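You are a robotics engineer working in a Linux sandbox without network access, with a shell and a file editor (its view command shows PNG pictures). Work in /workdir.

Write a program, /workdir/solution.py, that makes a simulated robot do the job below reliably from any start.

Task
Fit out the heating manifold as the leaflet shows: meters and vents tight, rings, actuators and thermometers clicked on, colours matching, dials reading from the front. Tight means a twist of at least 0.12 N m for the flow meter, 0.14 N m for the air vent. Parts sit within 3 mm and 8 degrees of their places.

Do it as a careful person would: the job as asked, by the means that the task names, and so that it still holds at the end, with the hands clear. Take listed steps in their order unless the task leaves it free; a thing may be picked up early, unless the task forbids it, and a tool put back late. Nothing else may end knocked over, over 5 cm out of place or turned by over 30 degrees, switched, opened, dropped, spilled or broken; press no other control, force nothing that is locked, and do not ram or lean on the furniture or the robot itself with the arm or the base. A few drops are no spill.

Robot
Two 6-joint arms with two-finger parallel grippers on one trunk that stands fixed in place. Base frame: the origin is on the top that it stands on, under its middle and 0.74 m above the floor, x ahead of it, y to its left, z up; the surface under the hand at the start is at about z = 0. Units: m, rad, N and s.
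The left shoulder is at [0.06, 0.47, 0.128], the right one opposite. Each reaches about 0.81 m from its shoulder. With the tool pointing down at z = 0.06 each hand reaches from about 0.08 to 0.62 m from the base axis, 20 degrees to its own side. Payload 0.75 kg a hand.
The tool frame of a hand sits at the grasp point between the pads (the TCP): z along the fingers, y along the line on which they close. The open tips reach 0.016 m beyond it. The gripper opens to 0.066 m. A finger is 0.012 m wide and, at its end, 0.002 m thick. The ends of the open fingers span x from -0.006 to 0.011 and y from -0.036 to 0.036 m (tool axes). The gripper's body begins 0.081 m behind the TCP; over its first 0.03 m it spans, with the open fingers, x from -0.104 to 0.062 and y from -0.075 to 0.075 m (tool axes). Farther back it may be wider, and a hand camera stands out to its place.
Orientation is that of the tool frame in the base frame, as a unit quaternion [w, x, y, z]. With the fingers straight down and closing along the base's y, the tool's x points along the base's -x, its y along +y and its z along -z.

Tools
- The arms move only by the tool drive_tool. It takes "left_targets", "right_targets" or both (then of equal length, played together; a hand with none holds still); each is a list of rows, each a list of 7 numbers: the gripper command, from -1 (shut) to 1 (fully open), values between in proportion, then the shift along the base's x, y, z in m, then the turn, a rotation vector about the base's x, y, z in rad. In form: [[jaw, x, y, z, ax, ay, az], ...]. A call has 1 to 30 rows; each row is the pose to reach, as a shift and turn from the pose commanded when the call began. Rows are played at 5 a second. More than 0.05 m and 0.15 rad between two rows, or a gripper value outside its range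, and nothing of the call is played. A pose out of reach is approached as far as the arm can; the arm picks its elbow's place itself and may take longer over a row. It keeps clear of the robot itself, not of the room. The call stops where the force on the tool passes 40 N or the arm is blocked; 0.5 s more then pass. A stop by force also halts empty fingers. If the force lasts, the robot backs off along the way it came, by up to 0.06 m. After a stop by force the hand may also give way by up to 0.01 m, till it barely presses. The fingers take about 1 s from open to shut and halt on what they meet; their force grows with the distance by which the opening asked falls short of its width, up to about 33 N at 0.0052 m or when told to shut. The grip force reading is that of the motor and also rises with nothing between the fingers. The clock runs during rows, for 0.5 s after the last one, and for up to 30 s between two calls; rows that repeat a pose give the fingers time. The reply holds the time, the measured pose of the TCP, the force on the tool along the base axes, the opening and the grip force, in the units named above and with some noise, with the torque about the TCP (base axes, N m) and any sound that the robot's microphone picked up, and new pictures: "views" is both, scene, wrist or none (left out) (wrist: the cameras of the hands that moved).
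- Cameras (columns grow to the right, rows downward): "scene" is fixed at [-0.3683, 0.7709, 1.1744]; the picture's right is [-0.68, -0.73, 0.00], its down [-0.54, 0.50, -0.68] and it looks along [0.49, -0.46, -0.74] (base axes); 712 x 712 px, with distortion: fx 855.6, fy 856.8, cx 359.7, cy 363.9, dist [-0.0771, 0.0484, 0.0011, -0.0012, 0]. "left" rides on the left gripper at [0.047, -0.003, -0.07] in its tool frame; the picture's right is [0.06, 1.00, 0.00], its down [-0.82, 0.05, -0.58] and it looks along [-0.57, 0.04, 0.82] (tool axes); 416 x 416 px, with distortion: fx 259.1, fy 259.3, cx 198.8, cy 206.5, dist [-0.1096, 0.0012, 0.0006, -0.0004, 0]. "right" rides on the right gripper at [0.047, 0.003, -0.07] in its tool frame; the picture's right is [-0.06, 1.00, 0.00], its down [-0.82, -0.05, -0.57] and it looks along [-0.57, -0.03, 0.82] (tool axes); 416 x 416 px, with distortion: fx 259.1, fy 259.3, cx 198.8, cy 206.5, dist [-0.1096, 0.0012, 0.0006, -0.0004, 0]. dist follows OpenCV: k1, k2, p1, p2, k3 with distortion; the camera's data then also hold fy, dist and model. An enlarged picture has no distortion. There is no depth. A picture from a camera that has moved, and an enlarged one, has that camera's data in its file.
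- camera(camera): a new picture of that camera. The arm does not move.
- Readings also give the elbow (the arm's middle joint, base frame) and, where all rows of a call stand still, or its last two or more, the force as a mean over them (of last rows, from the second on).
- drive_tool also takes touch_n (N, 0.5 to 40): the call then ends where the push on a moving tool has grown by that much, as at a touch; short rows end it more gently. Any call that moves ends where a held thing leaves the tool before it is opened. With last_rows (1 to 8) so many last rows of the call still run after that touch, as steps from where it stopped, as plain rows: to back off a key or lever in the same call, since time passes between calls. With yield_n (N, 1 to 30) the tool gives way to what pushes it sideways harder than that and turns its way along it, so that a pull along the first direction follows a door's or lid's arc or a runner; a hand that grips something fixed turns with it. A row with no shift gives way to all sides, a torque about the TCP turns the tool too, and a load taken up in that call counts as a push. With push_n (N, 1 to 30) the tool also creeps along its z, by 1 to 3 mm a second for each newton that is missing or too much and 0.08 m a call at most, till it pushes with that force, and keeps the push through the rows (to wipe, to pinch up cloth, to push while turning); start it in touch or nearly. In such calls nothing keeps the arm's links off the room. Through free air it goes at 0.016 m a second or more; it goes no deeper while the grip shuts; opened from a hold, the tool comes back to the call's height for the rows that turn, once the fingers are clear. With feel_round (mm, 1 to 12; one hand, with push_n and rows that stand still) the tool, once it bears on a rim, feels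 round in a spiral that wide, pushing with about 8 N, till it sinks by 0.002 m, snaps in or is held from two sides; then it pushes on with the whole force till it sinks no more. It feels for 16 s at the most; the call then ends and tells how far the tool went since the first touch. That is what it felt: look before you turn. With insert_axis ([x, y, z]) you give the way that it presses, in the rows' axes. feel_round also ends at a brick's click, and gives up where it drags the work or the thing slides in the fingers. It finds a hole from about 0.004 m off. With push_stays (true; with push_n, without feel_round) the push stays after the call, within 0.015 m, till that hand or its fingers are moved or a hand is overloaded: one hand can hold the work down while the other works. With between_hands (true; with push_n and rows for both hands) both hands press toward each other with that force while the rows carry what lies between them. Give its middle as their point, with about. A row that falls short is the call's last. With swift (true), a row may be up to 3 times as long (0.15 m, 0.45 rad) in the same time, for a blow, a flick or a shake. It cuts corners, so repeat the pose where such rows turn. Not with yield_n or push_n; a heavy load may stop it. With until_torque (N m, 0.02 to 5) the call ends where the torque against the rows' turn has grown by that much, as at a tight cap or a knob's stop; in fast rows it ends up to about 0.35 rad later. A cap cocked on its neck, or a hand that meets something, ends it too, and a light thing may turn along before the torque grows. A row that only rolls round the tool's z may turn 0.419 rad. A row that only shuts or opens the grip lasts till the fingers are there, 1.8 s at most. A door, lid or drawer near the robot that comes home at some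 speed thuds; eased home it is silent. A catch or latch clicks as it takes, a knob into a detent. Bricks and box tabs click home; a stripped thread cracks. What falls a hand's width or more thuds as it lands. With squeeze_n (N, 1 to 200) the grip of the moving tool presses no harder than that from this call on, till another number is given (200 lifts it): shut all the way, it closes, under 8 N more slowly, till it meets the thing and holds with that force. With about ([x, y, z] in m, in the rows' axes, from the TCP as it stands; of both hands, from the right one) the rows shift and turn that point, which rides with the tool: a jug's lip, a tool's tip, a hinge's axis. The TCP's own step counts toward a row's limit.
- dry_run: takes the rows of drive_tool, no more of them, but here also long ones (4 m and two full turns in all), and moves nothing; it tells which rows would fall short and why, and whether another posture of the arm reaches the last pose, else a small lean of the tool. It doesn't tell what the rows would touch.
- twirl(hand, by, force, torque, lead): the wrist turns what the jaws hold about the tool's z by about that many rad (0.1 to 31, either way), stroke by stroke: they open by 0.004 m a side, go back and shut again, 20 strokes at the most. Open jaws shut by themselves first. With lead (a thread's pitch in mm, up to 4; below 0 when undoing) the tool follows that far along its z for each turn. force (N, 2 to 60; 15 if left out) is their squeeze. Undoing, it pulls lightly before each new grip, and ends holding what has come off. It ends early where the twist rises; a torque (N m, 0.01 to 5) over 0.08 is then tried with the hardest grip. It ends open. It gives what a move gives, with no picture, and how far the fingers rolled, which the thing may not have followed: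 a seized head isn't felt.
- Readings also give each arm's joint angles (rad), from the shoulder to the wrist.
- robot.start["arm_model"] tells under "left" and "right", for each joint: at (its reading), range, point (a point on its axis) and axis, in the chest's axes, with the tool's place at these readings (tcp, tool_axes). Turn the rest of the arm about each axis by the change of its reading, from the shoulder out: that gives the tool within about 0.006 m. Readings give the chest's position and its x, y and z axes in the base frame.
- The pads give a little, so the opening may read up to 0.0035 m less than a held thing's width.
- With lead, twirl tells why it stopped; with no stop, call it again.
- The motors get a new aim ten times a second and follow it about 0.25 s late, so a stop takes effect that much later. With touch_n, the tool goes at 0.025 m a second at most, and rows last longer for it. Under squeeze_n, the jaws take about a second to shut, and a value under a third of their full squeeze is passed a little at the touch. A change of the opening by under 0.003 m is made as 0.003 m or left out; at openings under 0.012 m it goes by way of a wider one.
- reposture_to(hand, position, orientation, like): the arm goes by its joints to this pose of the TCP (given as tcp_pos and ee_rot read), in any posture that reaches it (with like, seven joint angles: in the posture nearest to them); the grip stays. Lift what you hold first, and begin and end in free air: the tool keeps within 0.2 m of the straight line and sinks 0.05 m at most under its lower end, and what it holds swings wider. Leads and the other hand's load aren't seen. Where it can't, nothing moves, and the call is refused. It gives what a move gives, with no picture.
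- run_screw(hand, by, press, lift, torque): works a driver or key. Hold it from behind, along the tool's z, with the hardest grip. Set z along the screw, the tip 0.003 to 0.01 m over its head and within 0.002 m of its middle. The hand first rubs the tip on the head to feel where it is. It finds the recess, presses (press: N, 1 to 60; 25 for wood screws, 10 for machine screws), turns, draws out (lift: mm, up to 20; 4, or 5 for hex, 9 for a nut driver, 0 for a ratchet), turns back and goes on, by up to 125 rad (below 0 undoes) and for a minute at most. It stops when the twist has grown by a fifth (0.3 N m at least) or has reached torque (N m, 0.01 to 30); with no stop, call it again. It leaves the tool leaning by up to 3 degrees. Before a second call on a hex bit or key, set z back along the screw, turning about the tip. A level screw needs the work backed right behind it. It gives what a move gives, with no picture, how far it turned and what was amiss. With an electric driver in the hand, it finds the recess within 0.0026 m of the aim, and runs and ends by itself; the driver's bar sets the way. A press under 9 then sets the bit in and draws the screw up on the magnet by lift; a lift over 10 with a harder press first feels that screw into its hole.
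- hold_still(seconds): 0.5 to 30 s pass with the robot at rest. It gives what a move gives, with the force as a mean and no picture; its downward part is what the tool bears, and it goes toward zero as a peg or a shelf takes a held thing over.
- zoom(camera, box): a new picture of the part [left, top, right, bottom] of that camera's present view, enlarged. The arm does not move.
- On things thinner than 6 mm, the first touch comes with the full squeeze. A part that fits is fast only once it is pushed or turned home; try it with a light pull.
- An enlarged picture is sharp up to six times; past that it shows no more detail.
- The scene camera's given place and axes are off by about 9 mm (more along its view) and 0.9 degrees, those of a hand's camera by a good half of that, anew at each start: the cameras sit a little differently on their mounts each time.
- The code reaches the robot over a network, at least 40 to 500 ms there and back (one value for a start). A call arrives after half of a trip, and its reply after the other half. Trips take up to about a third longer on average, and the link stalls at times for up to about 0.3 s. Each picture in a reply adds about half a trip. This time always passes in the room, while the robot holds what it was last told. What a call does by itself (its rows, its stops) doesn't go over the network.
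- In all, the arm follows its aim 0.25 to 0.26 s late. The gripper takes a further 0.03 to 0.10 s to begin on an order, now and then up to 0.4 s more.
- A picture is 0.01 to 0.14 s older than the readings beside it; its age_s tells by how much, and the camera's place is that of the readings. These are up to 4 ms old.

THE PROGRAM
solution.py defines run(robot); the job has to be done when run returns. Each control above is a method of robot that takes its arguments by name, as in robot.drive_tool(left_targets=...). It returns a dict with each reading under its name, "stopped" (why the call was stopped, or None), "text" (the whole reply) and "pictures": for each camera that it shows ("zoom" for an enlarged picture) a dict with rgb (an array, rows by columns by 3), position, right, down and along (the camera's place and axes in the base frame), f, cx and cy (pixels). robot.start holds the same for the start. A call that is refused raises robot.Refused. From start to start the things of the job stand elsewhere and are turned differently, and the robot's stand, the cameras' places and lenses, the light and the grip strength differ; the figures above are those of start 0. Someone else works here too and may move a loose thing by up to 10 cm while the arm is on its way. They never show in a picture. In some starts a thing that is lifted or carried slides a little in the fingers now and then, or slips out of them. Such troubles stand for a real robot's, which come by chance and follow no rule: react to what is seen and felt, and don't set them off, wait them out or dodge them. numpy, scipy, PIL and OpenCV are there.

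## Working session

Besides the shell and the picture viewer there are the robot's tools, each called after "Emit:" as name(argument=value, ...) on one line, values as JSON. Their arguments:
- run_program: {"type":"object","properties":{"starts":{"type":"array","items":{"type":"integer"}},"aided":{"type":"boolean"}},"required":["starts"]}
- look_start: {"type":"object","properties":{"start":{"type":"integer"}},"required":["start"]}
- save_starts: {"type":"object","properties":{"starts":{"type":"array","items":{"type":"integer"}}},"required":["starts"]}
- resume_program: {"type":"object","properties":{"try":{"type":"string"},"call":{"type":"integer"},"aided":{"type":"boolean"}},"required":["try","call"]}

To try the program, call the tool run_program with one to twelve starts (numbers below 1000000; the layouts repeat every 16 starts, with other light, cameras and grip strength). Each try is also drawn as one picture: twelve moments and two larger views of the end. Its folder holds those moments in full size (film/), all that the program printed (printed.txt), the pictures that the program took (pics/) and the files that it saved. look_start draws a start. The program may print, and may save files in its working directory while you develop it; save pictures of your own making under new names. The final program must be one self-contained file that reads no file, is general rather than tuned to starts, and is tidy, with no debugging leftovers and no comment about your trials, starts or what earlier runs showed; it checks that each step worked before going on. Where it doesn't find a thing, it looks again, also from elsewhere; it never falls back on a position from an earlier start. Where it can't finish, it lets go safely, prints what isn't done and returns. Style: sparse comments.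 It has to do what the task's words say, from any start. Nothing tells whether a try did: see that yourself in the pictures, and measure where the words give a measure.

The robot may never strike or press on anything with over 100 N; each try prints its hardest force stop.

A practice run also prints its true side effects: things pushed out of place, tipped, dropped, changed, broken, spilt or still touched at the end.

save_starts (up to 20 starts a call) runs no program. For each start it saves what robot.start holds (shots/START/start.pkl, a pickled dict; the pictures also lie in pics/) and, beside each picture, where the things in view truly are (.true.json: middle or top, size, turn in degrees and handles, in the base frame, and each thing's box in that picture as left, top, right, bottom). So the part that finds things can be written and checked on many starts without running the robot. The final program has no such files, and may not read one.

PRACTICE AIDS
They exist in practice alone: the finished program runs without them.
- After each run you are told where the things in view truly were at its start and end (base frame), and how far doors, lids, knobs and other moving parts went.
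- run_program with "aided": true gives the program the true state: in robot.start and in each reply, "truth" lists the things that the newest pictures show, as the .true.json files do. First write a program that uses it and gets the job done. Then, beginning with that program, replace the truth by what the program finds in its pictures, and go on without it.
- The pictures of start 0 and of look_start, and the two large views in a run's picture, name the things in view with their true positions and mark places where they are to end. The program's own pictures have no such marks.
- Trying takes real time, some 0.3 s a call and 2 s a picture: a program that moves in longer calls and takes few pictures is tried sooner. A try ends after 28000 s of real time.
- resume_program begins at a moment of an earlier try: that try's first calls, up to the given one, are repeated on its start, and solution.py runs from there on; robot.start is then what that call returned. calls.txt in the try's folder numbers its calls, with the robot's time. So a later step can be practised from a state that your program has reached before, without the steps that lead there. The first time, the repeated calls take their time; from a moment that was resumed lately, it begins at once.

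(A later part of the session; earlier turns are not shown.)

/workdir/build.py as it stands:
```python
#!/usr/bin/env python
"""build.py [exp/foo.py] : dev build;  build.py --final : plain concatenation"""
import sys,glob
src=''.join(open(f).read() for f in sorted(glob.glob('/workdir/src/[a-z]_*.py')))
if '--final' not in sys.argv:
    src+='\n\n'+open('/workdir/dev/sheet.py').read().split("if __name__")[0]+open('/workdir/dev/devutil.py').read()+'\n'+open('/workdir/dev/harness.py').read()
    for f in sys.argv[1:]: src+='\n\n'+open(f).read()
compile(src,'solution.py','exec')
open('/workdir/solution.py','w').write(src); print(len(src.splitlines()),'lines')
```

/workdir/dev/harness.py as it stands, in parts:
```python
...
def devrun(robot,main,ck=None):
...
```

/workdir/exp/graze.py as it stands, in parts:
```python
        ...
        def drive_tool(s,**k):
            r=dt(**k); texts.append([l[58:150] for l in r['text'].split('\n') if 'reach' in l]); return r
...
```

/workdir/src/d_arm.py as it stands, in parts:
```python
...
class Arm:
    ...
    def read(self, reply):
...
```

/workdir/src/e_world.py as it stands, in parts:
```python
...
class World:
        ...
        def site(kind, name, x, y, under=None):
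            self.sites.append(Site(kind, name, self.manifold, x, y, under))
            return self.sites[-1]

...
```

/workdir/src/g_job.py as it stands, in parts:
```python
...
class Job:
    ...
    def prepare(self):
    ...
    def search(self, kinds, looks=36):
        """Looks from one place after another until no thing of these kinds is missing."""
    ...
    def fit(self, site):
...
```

```bash
cd /workdir; sed -n 85,260p runs/050_start4031/calls.txt | awk '{printf "%s:%s:%s ", $1,$2,substr($4,1,3)}'; echo; ls runs/050_start4031/pics | grep png | sort -n | awk -F_ '$1>90 && $1<300' | tr '\n' ' '; cat dev/harness.py | head -150; cat exp/all.py
```

```text
85:202.5:dri 86:204.0:dri 87:208.9:dri 88:209.1:cam 89:209.4:cam 90:211.3:dri 91:212.5:dri 92:213.6:dri 93:214.7:dri 94:216.1:dri 95:217.8:dri 96:219.3:dri 97:220.4:dri 98:222.5:dri 99:222.7:cam 100:223.1:cam 101:230.1:dri 102:233.6:dri 103:238.8:dri 104:243.3:dri 105:243.6:cam 106:243.9:cam 107:246.8:dri 108:248.0:dri 109:249.7:dri 110:250.6:dri 111:251.5:dri 112:252.4:dri 113:253.5:dri 114:254.4:dri 115:255.3:dri 116:256.2:dri 117:257.1:dri 118:258.2:dri 119:259.1:dri 120:260.2:dri 121:261.1:dri 122:262.0:dri 123:263.6:dri 124:264.7:dri 125:268.1:dri 126:268.3:cam 127:268.6:cam 128:270.5:dri 129:271.6:dri 130:272.8:dri 131:273.9:dri 132:275.6:dri 133:276.5:dri 134:277.5:dri 135:278.4:dri 136:279.4:dri 137:280.4:dri 138:281.3:dri 139:282.2:dri 140:283.1:dri 141:284.1:dri 142:285.0:dri 143:285.9:dri 144:286.9:dri 145:287.8:dri 146:289.3:dri 147:290.4:dri 148:293.8:dri 149:294.0:cam 150:294.3:cam 151:296.5:dri 152:297.6:dri 153:299.4:dri 154:300.3:dri 155:301.8:dri 156:303.0:dri 157:305.1:dri 158:305.3:cam 159:305.6:cam 160:312.1:dri 161:315.9:dri 162:319.1:dri 163:319.4:cam 164:322.8:dri 165:323.9:dri 166:325.2:dri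 167:326.4:dri 168:327.5:dri 169:328.6:dri 170:329.9:dri 171:331.5:dri 172:337.0:dri 173:338.5:dri 174:338.7:cam 175:339.0:cam 176:341.2:dri 177:342.3:dri 178:343.4:dri 179:344.5:dri 180:346.1:dri 181:347.2:dri 182:348.5:dri 183:349.6:dri 184:351.8:dri 185:352.0:cam 186:352.3:cam 187:358.5:dri 188:358.7:cam 189:359.1:cam 190:362.1:dri 191:363.2:dri 192:364.3:dri 193:365.7:dri 194:366.6:dri 195:367.5:dri 196:368.6:dri 197:369.5:dri 198:370.4:dri 199:371.3:dri 200:372.2:dri 201:373.7:dri 202:374.9:dri 203:377.0:dri 204:377.2:cam 205:377.5:cam 206:379.0:dri 207:380.1:dri 208:381.2:dri 209:382.4:dri 210:384.0:dri 211:384.9:dri 212:385.8:dri 213:386.7:dri 214:387.6:dri 215:388.7:dri 216:389.6:dri 217:390.6:dri 218:392.2:dri 219:393.3:dri 220:395.4:dri 221:395.6:cam 222:395.9:cam 223:397.4:dri 224:398.6:dri 225:399.7:dri 226:400.8:dri 227:402.0:dri 228:403.5:dri 229:404.4:dri 230:405.4:dri 231:406.3:dri 232:407.2:dri 233:408.2:dri 234:409.1:dri 235:410.2:dri 236:411.7:dri 237:412.8:dri 238:414.9:dri 239:415.2:cam 240:415.5:cam 241:417.0:dri 242:418.1:dri 243:419.2:dri 244:420.9:dri 245:422.1:dri 246:423.0:dri 247:423.9:dri 248:424.8:dri 249:425.7:dri 250:426.7:dri 251:427.6:dri 252:429.1:dri 253:430.3:dri 254:432.4:dri 255:432.6:cam 256:432.9:cam 257:434.4:dri 258:435.6:dri 259:436.9:dri 260:437.8:dri 
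091_left.png 096_right.png 100_left.png 101_left.png 109_left.png 110_left.png 121_left.png 122_left.png 128_right.png 129_right.png 151_right.png 152_right.png 176_right.png 177_right.png 185_right.png 186_right.png 191_left.png 203_left.png 204_left.png 215_left.png 216_left.png 218_left.png 219_left.png 235_left.png 236_left.png 253_left.png 254_left.png 272_left.png 273_left.png 289_left.png 290_left.png import os, sys, io, traceback, functools
class Rec:
    """Records every call; keeps pictures as png."""
    def __init__(s,robot,n0=0):
        s._r=robot; s.start=robot.start; s.Refused=robot.Refused; s.n=n0; s.calls=[]; s.t=robot.start.get('t',0); s.truth=robot.start.get('truth'); s.npic=0
    def __getattr__(s,name):
        if name.startswith('_'): raise AttributeError(name)
        def call(**kw):
            s.n+=1
            try: r=getattr(s._r,name)(**kw)
            except s.Refused as e:
                s.calls.append((s.n,name,kw,('refused',str(e)))); log('REFUSED',name,e); raise
            s.t=r.get('t',s.t)
            if r.get('truth'): s.truth=r['truth']
            s.calls.append((s.n,name,kw,{k:v for k,v in r.items() if k not in('pictures','arm_model')})); s.last=r
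            for p in (r.get('pictures') or {}).values(): p['call']=s.n; s.npic+=1
            if r.get('stopped'): log('STOPPED:',r['stopped'])
            if r.get('heard'): log('HEARD',r['heard'])
            return r
        return call
REC=None; SUMMARY=[]; T0=time.time(); LOGF=None
def log(*a):
    line=(f'[{REC.n} {REC.t:.0f}s] ' if REC else '')+' '.join(str(x) for x in a)
    if LOGF: LOGF.write(line+'\n'); LOGF.flush()
    else: print(line)
def pack(r):
    r=dict(r)
    if r.get('pictures'):
        r['pictures']={k:{**p,'rgb':cv2.imencode('.png',np.asarray(p['rgb']),[cv2.IMWRITE_PNG_COMPRESSION,1])[1]} for k,p in r['pictures'].items()}
    return r
def unpack(r):
    r=dict(r)
    if r.get('pictures'): r['pictures']={k:{**p,'rgb':cv2.imdecode(p['rgb'],1)} for k,p in r['pictures'].items()}
    return r
def _consts():
    c={'kind:'+k.name:k for k in KINDS}
    c.update({n:globals()[n] for n in ('TRAY','EASEL','TRUNK','ARM_BASE')}); c.update({f'finger{s}':f for s,f in FINGERS.items()}); return c
class _P(pickle.Pickler):
    def __init__(s,h): super().__init__(h); s.ids={id(v):k for k,v in _consts().items()}
    def persistent_id(s,o):
        if isinstance(o,Rec) or type(o).__name__=='Replay': return 'robot'
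        if isinstance(o,type) and globals().get(o.__name__) is o: return 'class:'+o.__name__
        return s.ids.get(id(o))
def dump(o,f):
    with open(f,'wb') as h: _P(h).dump(o)
def load(f,robot=None):
    c=_consts()
    class _U(pickle.Unpickler):
        def persistent_load(s,i): return robot if i=='robot' else c[i] if i in c else globals()[i[6:]]
    return _U(open(f,'rb')).load()
def _vget(s):
    d={k:v for k,v in s.__dict__.items() if k not in('image','tones','smooth','rgb','blocked')}
    d['png']=cv2.imencode('.png',s.rgb,[cv2.IMWRITE_PNG_COMPRESSION,3])[1]; return d
def _vset(s,d):
    s.__dict__.update(d)
    if 'png' in d:
        s.rgb=cv2.imdecode(s.__dict__.pop('png'),1); s.image=s.rgb.astype(np.float32); s.blocked=np.zeros(s.rgb.shape[:2],bool)
        s.smooth=cv2.GaussianBlur(s.image,(0,0),0.7); s.casts=d.get('casts') or [np.zeros(3)]
View.__getstate__=_vget; View.__setstate__=_vset
_vinit=View.__init__
def _v2(s,p): _vinit(s,p); s.call=p.get('call',0)
View.__init__=_v2
def P6(d): return np.round(d*U,1)
def mm(p): return np.round(np.asarray(p)*1000,1)
def wrapm(cls,name,before=None,after=None):
    f=getattr(cls,name) if isinstance(cls,type) else cls[name]
    @functools.wraps(f)
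    def g(*a,**k):
        if before: before(*a,**k)
        t=time.process_time(); r=f(*a,**k); CPU[name]=CPU.get(name,0)+time.process_time()-t
        if after: after(r,*a,**k)
        return r
    setattr(cls,name,g) if isinstance(cls,type) else cls.__setitem__(name,g)
CPU={}
def tdesc(t): return f'{t.kind.name}@{mm(t.pose.p)} tilt {np.degrees(np.arccos(np.clip(t.pose.axis[2],-1,1))):.0f}'
def hdesc(a,p): return f'{a.name[0].upper()} {mm(p.p)} yaw {np.degrees(p.yaw-np.pi)%360:.0f} tilt {np.degrees(np.arccos(np.clip(-p.axis[2],-1,1))):.0f} q {a.joints_for(p)[0].round(2)}'
def tru(thing,arm=None):
    T=REC.truth; T=T.get('things') if isinstance(T,dict) else T
    arm=arm or JOB[0].active
    if not T or arm is None: return ''
    key=thing.kind.name.split()[-1]; c=[(arm.base()(t['centre'])-thing.middle,t) for t in T if key in t['name'] and 'centre' in t]
    if not c: return ''
    d,t=min(c,key=lambda x:norm(x[0]))
    return f"TRUE{mm(d)} tilt {t.get('tilt')} z {t['centre'][2]}" if norm(d)<0.3 else ''
JOB=[None]; COUNT=[]
def instrument():
    os.makedirs('v',exist_ok=True)
    def ck(job,site,*a):
        dump(job,f'ck_{REC.n}.pkl'); log('=====',site.name,f'real {time.time()-T0:.0f}')
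    wrapm(Job,'fit',ck,lambda r,job,site: (log('done' if site.done else 'NOT DONE',site.name),site.done or SUMMARY.append('NOT DONE '+site.name)))
    def step(job,f,*a):
        if f.__name__ in('fetch','deliver','fasten'): dump(job,f'ck_{REC.n}.pkl'); log('--',f.__name__)
    wrapm(Job,'attempt',step)
    wrapm(Job,'recover',lambda job,arm: (log('MISHAP','w',mm(arm.width),hdesc(arm,arm.pose)),COUNT.append(1)))
    LAST=[None]; mi=Mishap.__init__
    def m2(s,*a): mi(s,*a); LAST[0]=a
    Mishap.__init__=m2
    wrapm(Job,'choose',None,lambda r,*a: log('choose',tdesc(r[3]),hdesc(r[1],r[2]),'cost %.1f'%r[0]) if r[0]<np.inf else log('nothing to choose'))
    wrapm(Plan,'shove',None,lambda r,p,*a: log('SHOVE',tdesc(p.thing),*((hdesc(r[1],r[2]),mm(r[3]),'cost %.1f'%r[0]) if r[0]<np.inf else ['impossible'])))
    wrapm(Job,'search',lambda job,kinds,*a: log('search',[(k.name,job.world.missing(k)) for k in kinds if job.world.missing(k)]),
          lambda r,job,kinds,*a: log('searched, missing',[(k.name,job.world.missing(k)) for k in kinds if job.world.missing(k)]))
    S={}
    def s0(w,view,hand):
        S['t']=list(w.things); dump((w,view,hand),f'v/{view.call}.pkl')
    def s1(r,w,view,hand):
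        for t in S['t']:
            if t not in w.things: log('   gone',tdesc(t),'view',view.call)
        for t in w.things:
            if t not in S['t']: log('   found',tdesc(t),'view',view.call,f'range {t.range:.2f}')
    wrapm(World,'lose',lambda w,t: log('   lose',tdesc(t)))
    wrapm(World,'survey',s0,s1); wrapm(World,'guesses'); wrapm(globals(),'route'); wrapm(globals(),'lookout'); wrapm(Arm,'way')
    wrapm(World,'find_furniture',None,lambda r,w,v,d: (log('furniture',round(w.easel_proof),[(mm(p.p)[:2],round(p.yaw,2)) for _,p in w.furniture()]),dump(v,'v/scene.pkl')))
    wrapm(World,'read_dial',None,lambda r,*a: log('   dial',r if r is None else round(np.degrees(r),1)))
    wrapm(World,'check_site',lambda w,view,site,hand: dump((w,view,hand,w.sites.index(site)),f'v/{view.call}s.pkl'),lambda r,w,v,site,hand: log('   site',r,site.thing and mm(site.thing.pose.p[2]),FITS[-1],tru(site.thing)))
    def sg0(a,view,*x,**k): S['cam']=a.camera_model(view.q)[0]
    def sg1(r,a,view,*x,**k):
        if not r or len(a.sightings)<9 or norm(view.pose.p-S['cam'].p)>0.001: log('   sight',r,FITS[-1],'cam change',P6(view.pose.minus(S['cam'])),'local',mm(a.local))
    wrapm(Arm,'sight',sg0,sg1)
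    FITS=[]
    wrapm(Fit,'refine',None,lambda r,f,*a,**k: FITS.append(f'{f.count}/{f.share:.2f}') or FITS.__delitem__(slice(0,-5)))
    def h0(job,a,view): S['hold']=a.hold; dump((job.world,view,a),f'v/{view.call}h.pkl')
    wrapm(Job,'check_hold',h0,lambda r,job,a,view: log('   hold',FITS[-2:],'change',P6(a.hold.minus(S['hold'])),'slant',round(np.degrees(slant(a.hold)),1),'w',mm(a.width),tru(a.held,a)))
    def st0(a,*x,**k): S['n']=REC.n
    wrapm(Arm,'settle',st0,lambda r,a,goal,tol,*x: log('   settle',mm(r),'of',mm(tol),'in',REC.n-S['n']))
    def b1(r,a,goal,force=0,**k):
        log('   bear',force,'miss',mm(a.pose.p-goal.p),'F',a.force,('origin z %.1f'%((a.pose*a.hold).p[2]*1000)) if a.held else '')
    wrapm(Arm,'bear',None,b1)
    TW=[]
    wrapm(Arm,'roll',None,lambda r,a,by: TW.append(('%d' if by>.2 else '(%d)')%round(r*100)) if by>0 else None)
    def g1(r,a,o):
        if o==0: log('   shut',mm(a.width))
        elif TW: log('   twists',*TW,'z',mm(a.pose.p[2])); TW.clear()
    wrapm(Arm,'grip',None,g1)
    def pm(r,a,tool,op):
        if REC.calls and REC.calls[-1][1]=='dry_run' and S.get('dry')!=REC.n: S['dry']=REC.n; log('   permits',r,'cramp',mm(a.cramp(tool)),hdesc(a,tool),str(REC.calls[-1][3].get('text'))[:110])
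    wrapm(Arm,'permits',None,pm)
    wrapm(Job,'set_down',lambda job,a,goal: log('   set down',mm(goal.p),hdesc(a,goal*a.hold.inv())))
    wrapm(Job,'insert',lambda job,a,site,goal: log('   insert',mm(goal.p),hdesc(a,goal*a.hold.inv())))
def devrun(robot,main,ck=None):
    global REC,LOGF
    REC=Rec(robot,int(ck.split('_')[-1][:-4]) if ck else 0); LOGF=open('log.txt','w'); instrument()
    globals()['print']=lambda *a,**k: log('PRINT',*a) if not k else __import__('builtins').print(*a,**k)
    try:
        JOB[0]=load(ck,REC) if ck else Job(REC); main(JOB[0])
    except Exception: traceback.print_exc(file=sys.stdout); traceback.print_exc(file=LOGF)
    finally:
        pickle.dump((pack(robot.start),REC.calls),open('calls.pkl','wb'))
        log('cpu',{k:round(v) for k,v in CPU.items()})
        print(f'calls {REC.n} pics {REC.npic} sim {REC.t:.0f}s real {time.time()-T0:.0f}s cpu {time.process_time():.0f}s mishaps {len(COUNT)}',*SUMMARY,file=sys.stdout)
def run(robot): devrun(robot,Job.run)
```

View /workdir/runs/050_start4002/film.png

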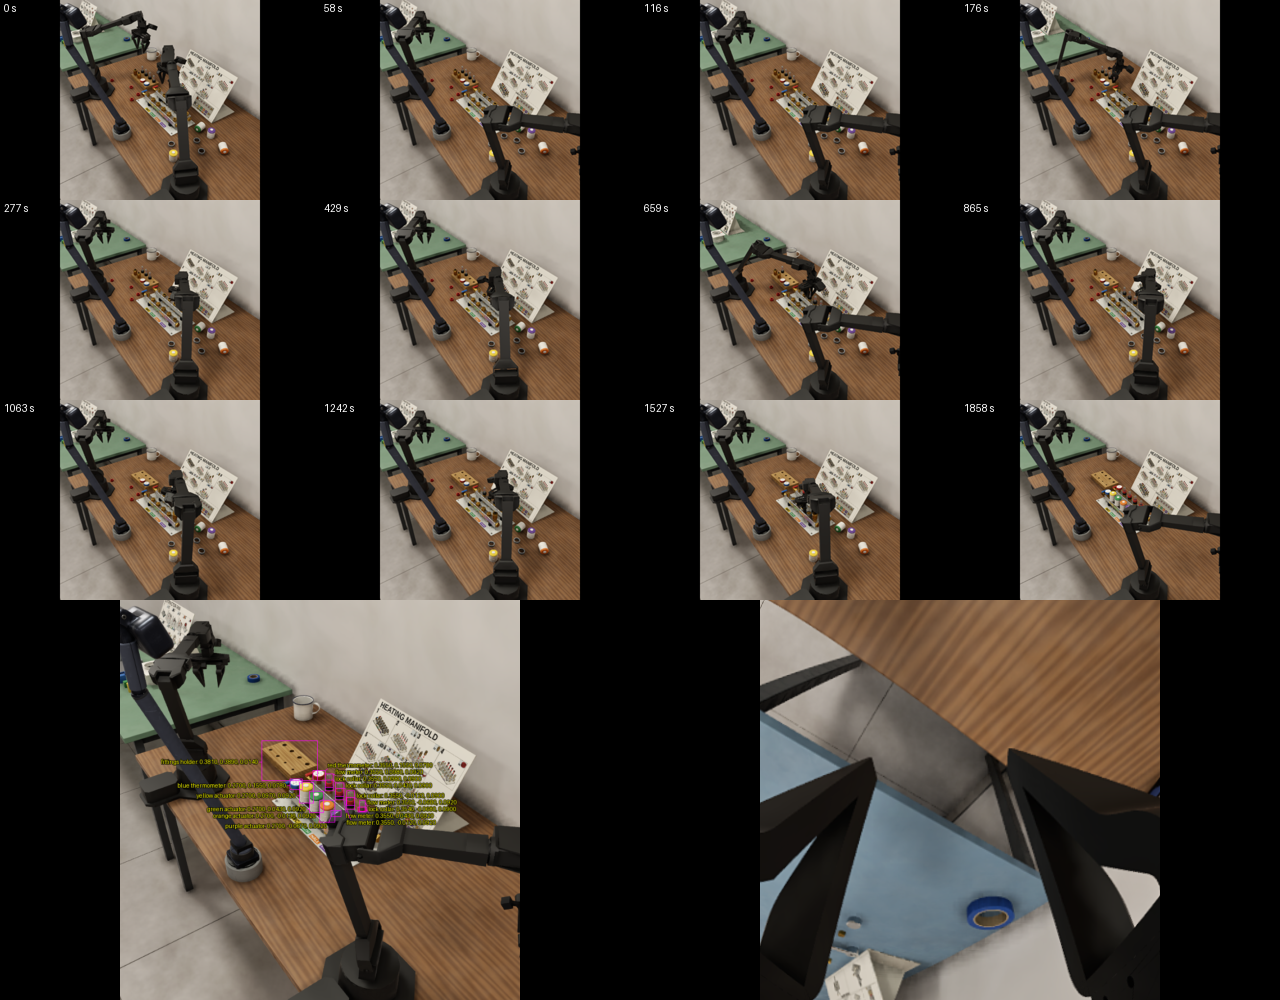

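```bash
cd /workdir; cp solution.py old/final_049.py; cat > solution.py <<'E'
import numpy as np
from scipy.spatial.transform import Rotation
def show(r,tag):
    w,x,y,z=r['right_ee_rot']; R=Rotation.from_quat([x,y,z,w]).as_matrix()
    print(tag,'twist %.2f'%(-np.array(r['right_ft_torque'])@R[:,2]),'F',r['right_ft_force'],'T',r['right_ft_torque'],'p',r['right_tcp_pos'],'w',r['right_gripper_width'],'q',r.get('right_joint angles'),r.get('heard'))
    return R
def run(robot):
    R=show(robot.start,'start')
    for k in range(8):
        r=robot.drive_tool(right_targets=[[-1,0,0,0,*map(float,R[:,2]*(0.08 if k<4 else 0.2))]]); R=show(r,k)
E
python - <<'E'
import glob,re,collections,numpy as np
H=[];spikes=[];tot=0
for f in sorted(glob.glob('/workdir/runs/04[1-8]_*/log.txt')+glob.glob('/workdir/runs/03[5-9]_*/log.txt')+glob.glob('/workdir/runs/040_*/log.txt')):
    L=open(f).read().splitlines(); tw=[]; site=None
    for l in L:
        if '=====' in l: tw=[]
        if 'twists' in l: tw.append(l)
        if ' site ' in l: site=l
        if re.search(r'\] done (flow meter|air vent)',l) and site and tw:
            z=float(site.split()[4]); H.append((z,f.split('/')[3],l[-30:],site[-40:],tw[-1][-90:]))
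            for t in tw[:-1]:
                v=[int(x.strip('()')) for x in t.split('twists')[1].split(' z')[0].split()]; tot+=1
                if max(v)>=24: spikes.append((f.split('/')[3],t[:130]))
z=np.array([h[0] for h in H]); print(len(z),np.percentile(z,[0,1,5,25,50,75,95,99,100]))
for h in sorted(H)[-8:]: print(h)
print(tot,len(spikes))
for s in spikes[:40]: print(s)
E
```

```text
282 [57.7   58.2   58.905 59.9   60.2   60.5   60.9   61.338 61.6  ]
(61.0, '047_start1315', 'one air vent on the supply bar', '[649 791s]    site True 61.0 113/0.75 ', '[646 790s]    twists 7 7 13 15 8 18 38 z 110.0')
(61.2, '047_start1302', 'one air vent on the supply bar', '[605 700s]    site True 61.2 134/0.80 ', '[602 698s]    twists 11 9 11 9 11 13 (10) (17) (27) (25) (37) z 108.6')
(61.3, '038_start1205', 'one air vent on the return bar', '[803 1267s]    site True 61.3 127/0.85 ', '[801 1266s]    twists 7 11 13 10 14 15 20 (26) (28) (37) z 109.9')
(61.3, '039_start1227', '0s] done flow meter for orange', '0.97 TRUE[-4.4 -4.2 -2.3] tilt 0 z 0.092', '   twists 9 11 (10) (10) (6) (7) (8) (3) (8) (10) (8) (20) (23) (23) (31) (31) (47) z 94.6')
(61.3, '039_start1228', 'one air vent on the supply bar', '[1844 3717s]    site True 61.3 134/0.78 ', '[1842 3715s]    twists 11 13 16 14 12 (14) (25) (26) (34) (33) (35) z 109.8')
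(61.5, '047_start1301', 'one air vent on the supply bar', '[681 844s]    site True 61.5 116/0.76 ', '79 843s]    twists 6 14 13 14 (11) (8) (7) (16) (11) (24) (21) (31) (35) (31) (52) z 108.1')
(61.5, '047_start1302', 'one air vent on the return bar', '[711 815s]    site True 61.5 130/0.79 ', '[708 813s]    twists 9 9 11 9 9 11 34 z 110.5')
(61.6, '038_start1201', 'one air vent on the supply bar', '[678 1114s]    site True 61.6 110/0.80 ', '[676 1112s]    twists 12 12 14 8 13 6 24 (31) (36) z 110.4')
846 0
```

Emit:
resume_program(try="050_start4031", call=154)

```text
start 4031: the program ran to its end; ended at 308 s after 8 calls; force stops 0; side effects: wr meter3 is still touched; picture: runs/051_start4031/film.png
truly, at the start (base frame, m): lock collar middle [0.425, 0.602, 0.006], turned 156.0 degrees; lock collar middle [0.488, 0.385, 0.006], turned 40.0 degrees; lock collar middle [0.333, 0.613, 0.006], turned 149.0 degrees; lock collar middle [0.162, 0.155, 0.006], turned -97.0 degrees; flow meter middle [0.389, 0.481, 0.05], turned -126.0 degrees; valve adapter ring middle [0.153, -0.108, 0.006], turned -124.0 degrees; yellow actuator middle [0.127, -0.317, 0.026], turned -86.0 degrees; flow meter middle [0.358, 0.438, 0.05], turned -126.0 degrees; valve adapter ring middle [0.188, -0.221, 0.006], turned -125.0 degrees; green actuator middle [0.368, -0.159, 0.026], turned -94.0 degrees; flow meter middle [0.327, 0.396, 0.05], turned -126.0 degrees; valve adapter ring middle [0.297, -0.168, 0.006], turned -127.0 degrees; orange actuator middle [0.447, -0.329, 0.026], turned -66.0 degrees; flow meter middle [0.296, 0.353, 0.05], turned -126.0 degrees; valve adapter ring middle [0.286, -0.289, 0.006], turned -57.0 degrees; purple actuator middle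 [0.371, -0.27, 0.026], turned -95.0 degrees
truly, at the end (base frame, m): lock collar middle [0.425, 0.602, 0.006], turned 156.0 degrees; lock collar middle [0.488, 0.385, 0.006], turned 40.0 degrees; lock collar middle [0.333, 0.613, 0.006], turned 149.0 degrees; lock collar middle [0.162, 0.155, 0.006], turned -97.0 degrees; flow meter middle [0.389, 0.481, 0.05], turned -126.0 degrees; valve adapter ring middle [0.153, -0.108, 0.006], turned -124.0 degrees; yellow actuator middle [0.127, -0.317, 0.026], turned -86.0 degrees; flow meter middle [0.358, 0.439, 0.05], turned -126.0 degrees; valve adapter ring middle [0.188, -0.221, 0.006], turned -125.0 degrees; green actuator middle [0.368, -0.159, 0.026], turned -94.0 degrees; flow meter middle [0.327, 0.396, 0.05], turned -126.0 degrees; valve adapter ring middle [0.297, -0.168, 0.006], turned -127.0 degrees; orange actuator middle [0.447, -0.329, 0.026], turned -66.0 degrees; flow meter middle [0.355, -0.018, 0.094], turned -150.0 degrees; valve adapter ring middle [0.286, -0.289, 0.006], turned -57.0 degrees; purple actuator middle [0.371, -0.27, 0.026], turned -95.0 degrees
start twist 0.65 F [-4.1, -7.9, 3.1] T [0.2, -0.08, 0.65] p [0.3565, -0.0214, 0.0834] w 0.0247 q [0.997, 0.73, 0.0, 0.937, -0.024, 1.501, -2.384] None
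0 twist 0.54 F [-3.1, -6.6, 3.5] T [0.08, -0.1, 0.54] p [0.3562, -0.0213, 0.0833] w 0.0248 q [0.997, 0.731, 0.0, 0.937, -0.024, 1.501, -2.3] None
1 twist 0.48 F [0.0, -1.3, 5.1] T [0.11, 0.03, 0.48] p [0.3556, -0.0209, 0.0832] w 0.0248 q [0.997, 0.731, 0.0, 0.937, -0.024, 1.501, -2.21] None
2 twist 0.42 F [-3.3, -7.7, 3.0] T [0.15, -0.01, 0.42] p [0.3554, -0.0206, 0.083] w 0.0248 q [0.998, 0.731, 0.0, 0.935, -0.024, 1.501, -2.133] None
3 twist 0.34 F [-4.9, -7.8, 3.8] T [0.2, -0.01, 0.34] p [0.3554, -0.0204, 0.0829] w 0.0247 q [0.998, 0.731, 0.0, 0.935, -0.024, 1.501, -2.047] None
4 twist 0.69 F [2.8, 2.0, 5.9] T [-0.02, 0.04, 0.69] p [0.3553, -0.0197, 0.083] w 0.0245 q [1.0, 0.731, 0.0, 0.937, -0.026, 1.497, -1.861] None
5 twist 0.43 F [-4.6, -7.3, 1.6] T [0.15, -0.12, 0.44] p [0.3536, -0.0181, 0.0826] w 0.0248 q [1.004, 0.733, 0.0, 0.932, -0.026, 1.499, -1.655] None
6 twist 0.31 F [-1.2, -1.2, 2.1] T [-0.08, 0.03, 0.31] p [0.3532, -0.0163, 0.0824] w 0.0243 q [1.005, 0.735, 0.0, 0.932, -0.024, 1.494, -1.449] None
7 twist 0.61 F [2.1, 0.8, 2.6] T [-0.12, 0.03, 0.61] p [0.3538, -0.0149, 0.0824] w 0.0248 q [1.007, 0.737, 0.0, 0.929, -0.03, 1.491, -1.258] None
```

```bash
cd /workdir; cat > exp/first.py <<'E'
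def main(job):
    job.prepare()
    job.fit(job.world.sites[0])
def run(robot): devrun(robot,main)
E
python build.py exp/first.py; python - <<'E'
import glob,cv2,numpy as np
ims=[]
for n in ['122_left','129_right','152_right','177_right','186_right']:
    im=cv2.imread(f'/workdir/runs/050_start4031/pics/{n}.png')[40:280,90:330]; im=cv2.resize(im,(600,600),interpolation=cv2.INTER_CUBIC); cv2.putText(im,n,(5,25),0,0.8,(0,255,255),2); ims.append(im)
f=sorted(glob.glob('/workdir/runs/051_start4031/film/*.png'))[-1]; ims.append(cv2.resize(cv2.imread(f),(600,600)))
cv2.imwrite('/workdir/v/a.png',np.vstack([np.hstack(ims[i:i+3]) for i in range(0,6,3)]))
E
grep -n "def site_grasp" -A22 src/f_plan.py; sed -n 1,20p src/f_plan.py
```

```text
2361 lines
227:def site_grasp(arm, site, angle):
228-    """The grasp from above of the thing on a site, with the hand turned by an angle against its arm."""
229-    p = np.r_[site.pose.p[:2], max(site.thing.pose.p[2], site.kind.seat) + site.kind.grip + 2 * MM + TIP]
230-    return hand_pose(p, heading(p - arm.shoulder) + angle)
231-
232-
233-def rolls(world, arm, site):
234-    """The widest range of the last joint through which an arm can turn the thing on a site."""
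235-    room, angles = Room(world, site.thing), np.linspace(2.7, -2.7, 19)
236-    seated = EZ * min(site.kind.seat - site.thing.pose.p[2], 0) * site.kind.threaded
237-    free = [room.cost(arm, site_grasp(arm, site, angle).moved(seated), site.kind.width + TURNING_PLAY) < np.inf
238-            for angle in angles]
239-    runs, count = ndimage.label(free)
240-    return max((angles[runs == k + 1] for k in range(count)), key=len, default=[])
241-
242-
243-def route(world, arm, goal, opening, margin=0.022):
244-    """Corners of a way to the goal that is no higher and no more roundabout than it has to be."""
245-    room, start, rng = Room(world, arm.held), arm.pose, np.random.default_rng(0)
246-    outline = hand_skin(opening)
247-    if arm.held:
248-        outline = np.r_[outline, arm.hold(arm.held.kind.corners)]
249-


# ---------------------------------------------------------------- planning

YAWS = np.arange(24) * np.pi / 12
TILTS = (0, 0.2, -0.2, 0.45, -0.45, 0.7, -0.7, 0.87)
BANKS = (0, 0.3, -0.3, 0.55, -0.55)
PLAY, TURNING_PLAY = 12 * MM, 9 * MM
MARGINS = np.interp(hand_skin(0)[:, 2], [-0.081, TIP], [0.02, 0.005])
NOWHERE = (np.inf, None)
# The cost of setting a thing down on the way.
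DETOUR = 10


def cheapest(options):
    return min(options, key=lambda option: option[0], default=NOWHERE)


def slant(hold):
    """The angle between the fingers and the axis of what they hold; 0 for a grip from its top."""
```

View /workdir/v/a.png

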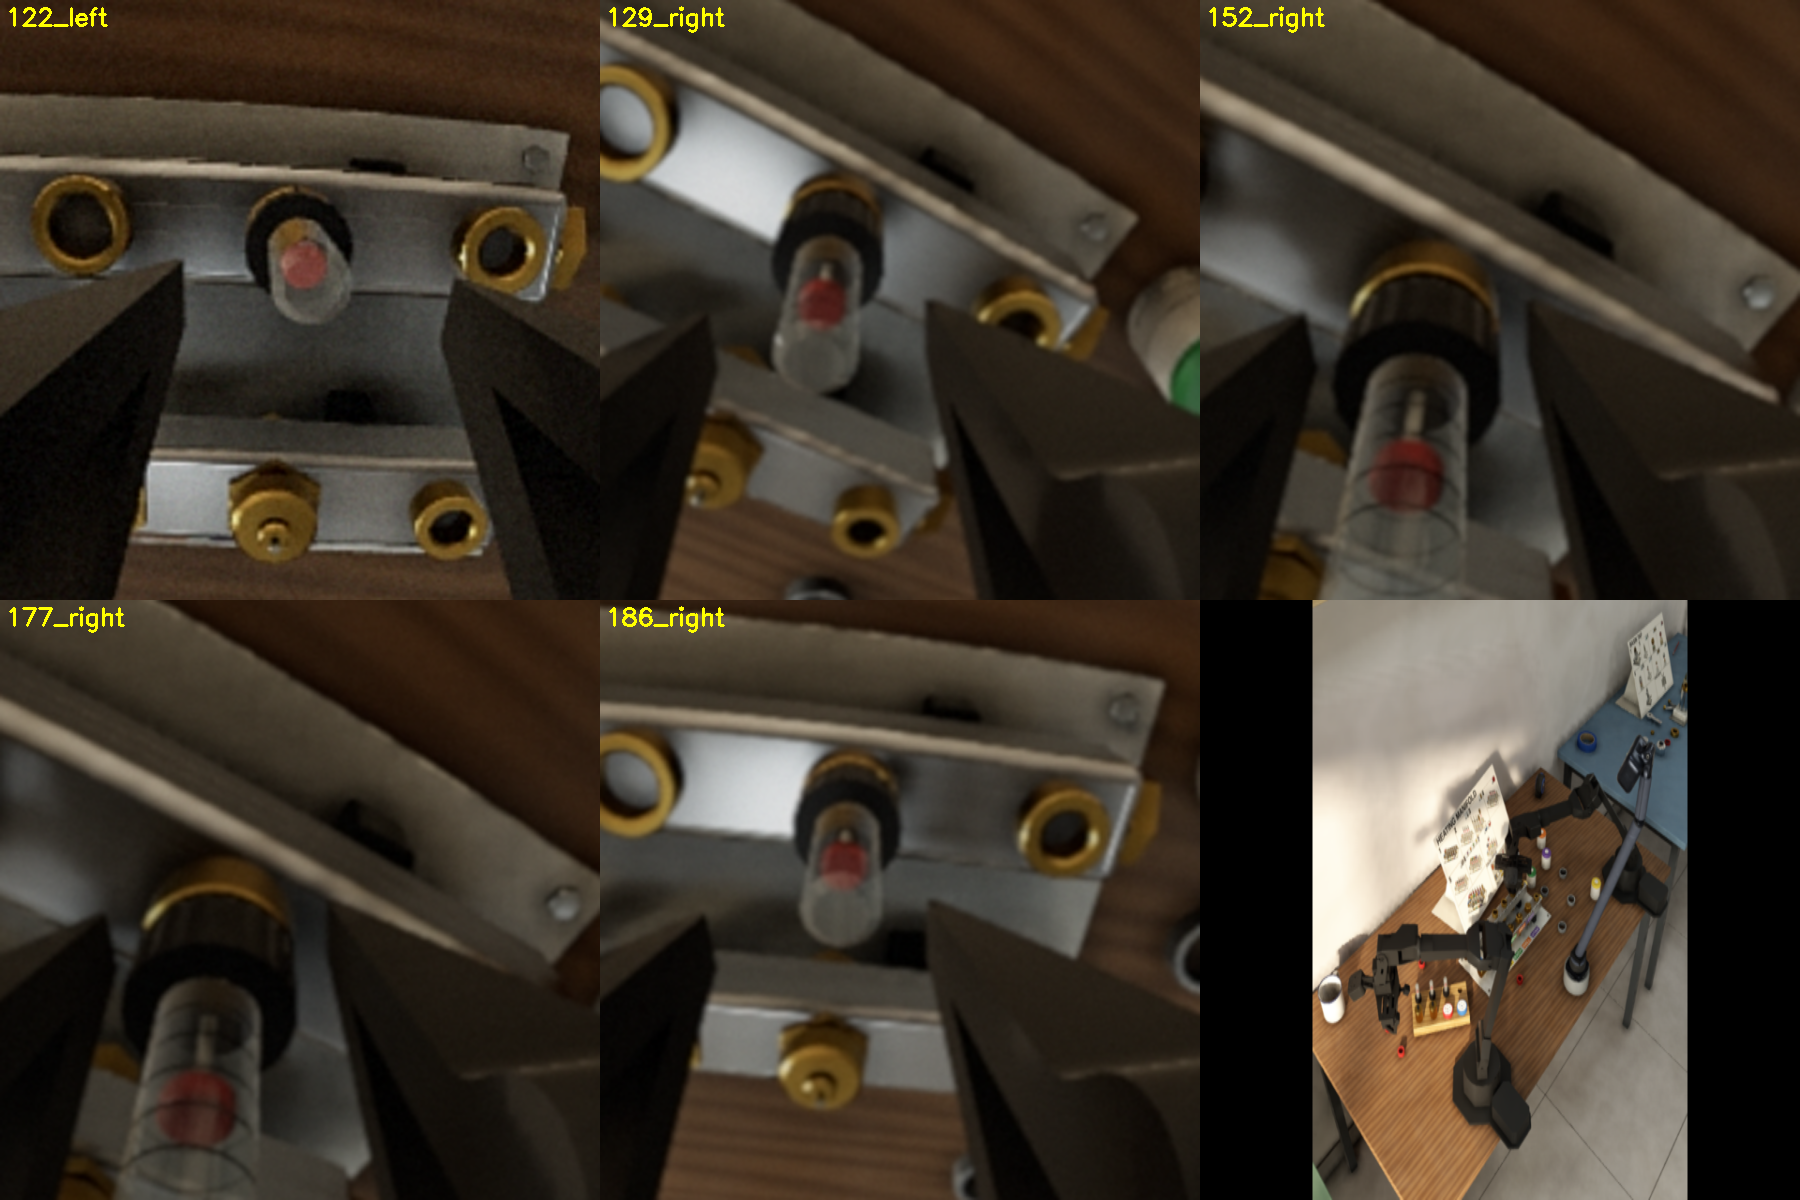

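Emit:
run_program(starts=[4031], aided=true)

```text
start 4031: the program ran to its end; ended at 305 s after 165 calls; force stops 0; side effects: none; picture: runs/052_start4031/film.png
truly, at the start (base frame, m): lock collar middle [0.425, 0.602, 0.006], turned 156.0 degrees; lock collar middle [0.488, 0.385, 0.006], turned 40.0 degrees; lock collar middle [0.333, 0.613, 0.006], turned 149.0 degrees; lock collar middle [0.162, 0.155, 0.006], turned -97.0 degrees; flow meter middle [0.389, 0.481, 0.05], turned -126.0 degrees; valve adapter ring middle [0.153, -0.108, 0.006], turned -124.0 degrees; yellow actuator middle [0.127, -0.317, 0.026], turned -86.0 degrees; flow meter middle [0.358, 0.438, 0.05], turned -126.0 degrees; valve adapter ring middle [0.188, -0.221, 0.006], turned -125.0 degrees; green actuator middle [0.368, -0.159, 0.026], turned -94.0 degrees; flow meter middle [0.327, 0.396, 0.05], turned -126.0 degrees; valve adapter ring middle [0.297, -0.168, 0.006], turned -127.0 degrees; orange actuator middle [0.447, -0.329, 0.026], turned -66.0 degrees; flow meter middle [0.296, 0.353, 0.05], turned -126.0 degrees; valve adapter ring middle [0.286, -0.289, 0.006], turned -57.0 degrees; purple actuator middle [0.371, -0.27, 0.026], turned -95.0 degrees
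truly, at the end (base frame, m): lock collar middle [0.425, 0.602, 0.006], turned 156.0 degrees; lock collar middle [0.488, 0.385, 0.006], turned 40.0 degrees; lock collar middle [0.333, 0.613, 0.006], turned 149.0 degrees; lock collar middle [0.162, 0.155, 0.006], turned -97.0 degrees; flow meter middle [0.388, 0.481, 0.05], turned -126.0 degrees; valve adapter ring middle [0.153, -0.108, 0.006], turned -124.0 degrees; yellow actuator middle [0.127, -0.317, 0.026], turned -86.0 degrees; flow meter middle [0.357, 0.439, 0.05], turned -126.0 degrees; valve adapter ring middle [0.188, -0.221, 0.006], turned -125.0 degrees; green actuator middle [0.368, -0.159, 0.026], turned -94.0 degrees; flow meter middle [0.326, 0.396, 0.05], turned -126.0 degrees; valve adapter ring middle [0.297, -0.168, 0.006], turned -127.0 degrees; orange actuator middle [0.447, -0.329, 0.026], turned -66.0 degrees; flow meter middle [0.355, -0.017, 0.095], turned 106.0 degrees; valve adapter ring middle [0.286, -0.289, 0.006], turned -57.0 degrees; purple actuator middle [0.371, -0.27, 0.026], turned -95.0 degrees
calls 165 pics 54 sim 304s real 268s cpu 45s mishaps 0
```

```bash
cd /workdir; cat runs/052_start4031/log.txt | cut -c1-200 | sed -n '1,200p' | grep -v found
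```

```text
[5 8s] furniture 32 [(array([304.2,  62.2]), -0.01), (array([449.6, -17.8]), 0.18), (array([311.9, 431. ]), -0.63)]
[8 22s]    sight True 221/0.82 cam change [-3.9 -0.  -4.   0.5  0.4  1.5] local [0. 0. 0.]
[8 22s]    sight True 699/0.78 cam change [-19.7  -0.3   9.6   1.5   0.5  -4.2] local [0. 0. 0.]
[11 26s]    sight True 204/0.76 cam change [ 0.   0.1  0.1 -0.1  0.  -0. ] local [0. 0. 0.]
[11 26s]    sight True 753/0.84 cam change [ 1.3 -1.7 -0.4  0.1 -0.  -0. ] local [0. 0. 0.]
[13 29s]    sight True 632/0.86 cam change [-0.8 -0.7  0.1  0.3 -0.2  0.1] local [0. 0. 0.]
[15 33s]    sight True 641/0.75 cam change [-0.2 -0.9 -0.3 -0.   0.2 -0.1] local [0. 0. 0.]
[17 36s]    sight True 710/0.88 cam change [ 0.1  0.2 -0.5  0.4 -0.1 -0. ] local [0. 0. 0.]
[19 39s]    sight True 608/0.85 cam change [ 0.4  0.1 -0.2  0.1 -0.2  0.1] local [0. 0. 0.]
[25 53s]    sight True 229/0.81 cam change [-1.9 -8.5 -3.5 -0.  -0.1  0.4] local [0. 0. 0.]
[25 53s]    sight True 740/0.85 cam change [-2.9 -1.   0.6  1.7 -0.9 -3.4] local [0. 0. 0.]
[28 57s]    sight True 236/0.84 cam change [ 0. -0.  0.  0.  0. -0.] local [0. 0. 0.]
[28 57s]    sight True 817/0.87 cam change [-0.7  0.3 -0.4 -0.1 -0.1  0. ] local [0. 0. 0.]
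[30 60s]    sight True 720/0.78 cam change [-0.3 -0.1  0.  -0.  -0.1 -0. ] local [0. 0. 0.]
[33 65s]    sight True 740/0.81 cam change [ 0.3  0.2  0.3  0.   0.1 -0. ] local [0. 0. 0.]
[36 68s]    sight True 718/0.81 cam change [-0.2 -0.3 -0.   0.  -0.   0. ] local [0. 0. 0.]
[39 71s]    sight True 735/0.82 cam change [ 0.1 -0.1 -0.   0.   0.   0. ] local [0. 0. 0.]
[41 75s] search [('flow meter', 3), ('air vent', 2), ('lock collar', 3), ('adapter ring', 1), ('yellow actuator', 1), ('orange actuator', 1), ('purple actuator', 1), ('red thermometer', 1), ('blue the
[45 90s]    dial 1.0
[45 90s]    dial 1.0
[53 111s]    sight False 30/0.44 cam change [0. 0. 0. 0. 0. 0.] local [0. 0. 0.]
[63 140s]    sight True 409/0.81 cam change [ 0.1  0.7  2.3  0.  -0.1  0.1] local [0. 0. 0.]
[66 144s]    sight False 0/0.00 cam change [0. 0. 0. 0. 0. 0.] local [0. 0. 0.]
[70 153s]    sight False 74/0.90 cam change [0. 0. 0. 0. 0. 0.] local [0. 0. 0.]
[72 160s]    sight False 16/1.00 cam change [0. 0. 0. 0. 0. 0.] local [0. 0. 0.]
[81 181s]    sight False 0/0.00 cam change [0. 0. 0. 0. 0. 0.] local [0. 0. 0.]
[81 181s]    gone adapter ring@[ 435.9 -357.2   17.6] tilt 90 view 81
[81 181s] searched, missing []
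[81 181s] ===== flow meter for purple real 156
[81 181s] -- fetch
[81 181s] choose flow meter@[289.2 350.1  17.9] tilt 0 L [290.4 345.6  48.4] yaw 285 tilt 11 q [ 0.56 -0.01  2.25 -0.12  1.05 -0.6 ] cost 0.8
[85 192s]    dial 0.0
[86 196s]    settle 1.4 of 2.0 in 0
[87 197s]    settle 0.7 of 1.1 in 0
[88 199s]    shut 23.3
[89 200s] -- deliver
[91 206s]    hold ['219/0.89', '231/0.94'] change [ 0.8 -0.1 -0.2 -0.   0.  -0. ] slant 11.5 w 23.3 TRUE[ 1.9 -0.9  0.4] tilt 1 z 0.123
[91 206s]    insert [346.2 -20.5  66. ] L [349.3 -15.1  95.4] yaw 60 tilt 11 q [0.94 0.74 0.89 0.22 1.42 2.04]
[95 212s]    settle 1.5 of 0.9 in 3
[97 215s]    bear 3 miss [-0.  -0.2 -0.2] F [ 4.6 -7.1  7.6] origin z 65.8
[98 216s]    bear 0 miss [ 0.  -0.   0.1] F [ 5.1 -6.9  0.9] origin z 65.9
[101 220s]    site True 64.1 65/0.96 TRUE[ 2.3 -0.6  2.2] tilt 0 z 0.098
[101 220s] -- fasten
[106 236s]    sight True 337/0.84 cam change [ 3.3 -0.8 -0.1  0.1 -0.  -0. ] local [ 2.  -0.1 -0.3]
[106 236s]    site True 67.2 117/0.87 TRUE[-6.6  0.9  1.7] tilt 0 z 0.098
[110 243s]    settle 1.2 of 1.1 in 3
[111 244s]    shut 23.5
[112 246s]    bear 3 miss [0.1 0.  1.1] F [3.6 4.9 9. ] 
[126 260s]    bear 0 miss [-0.1  0.  -0.1] F [2.8 2.9 0.5] 
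[127 261s]    twists 13 12 12 15 12 14 12 10 14 11 15 9 13 z 97.5
[130 264s]    sight True 253/0.73 cam change [ 0.6 -0.9 -0.2  0.1  0.1 -0.1] local [ 1.2 -0.3 -0.4]
[130 264s]    site True 64.3 196/0.86 TRUE[-6.8 -0.8  2.7] tilt 0 z 0.096
[134 270s]    settle 1.6 of 1.1 in 3
[135 271s]    shut 23.5
[136 273s]    bear 3 miss [-0.1 -0.1  1. ] F [1.2 2.  8.5] 
[150 286s]    bear 0 miss [0.1 0.1 0. ] F [-2.8 -4.1 -0.9] 
[151 287s]    twists 17 9 10 11 9 13 12 10 12 13 13 11 11 z 97.9
[154 291s]    site True 62.6 225/0.96 TRUE[-7.2 -0.8  3.7] tilt 0 z 0.095
[157 295s]    settle 0.9 of 1.1 in 2
[158 296s]    shut 24.8
[159 298s]    bear 3 miss [-0.  -0.2  1.1] F [1.4 2.4 9.4] 
[161 301s]    bear 0 miss [-0.   0.1 -0.1] F [2.5 3.3 0.5] 
[162 302s]    twists 67 z 92.8
[165 304s]    site True 62.2 97/0.78 TRUE[-7.6  0.1  3.8] tilt 0 z 0.095
[165 304s] done flow meter for purple
[165 304s] cpu {'way': 2, 'refine': 6, 'find_furniture': 8, 'route': 1, 'attempt': 10, 'sight': 4, 'guesses': 17, 'survey': 24, 'lookout': 2, 'read_dial': 0, 'search': 14, 'permits': 0, 'choose': 0, '
```

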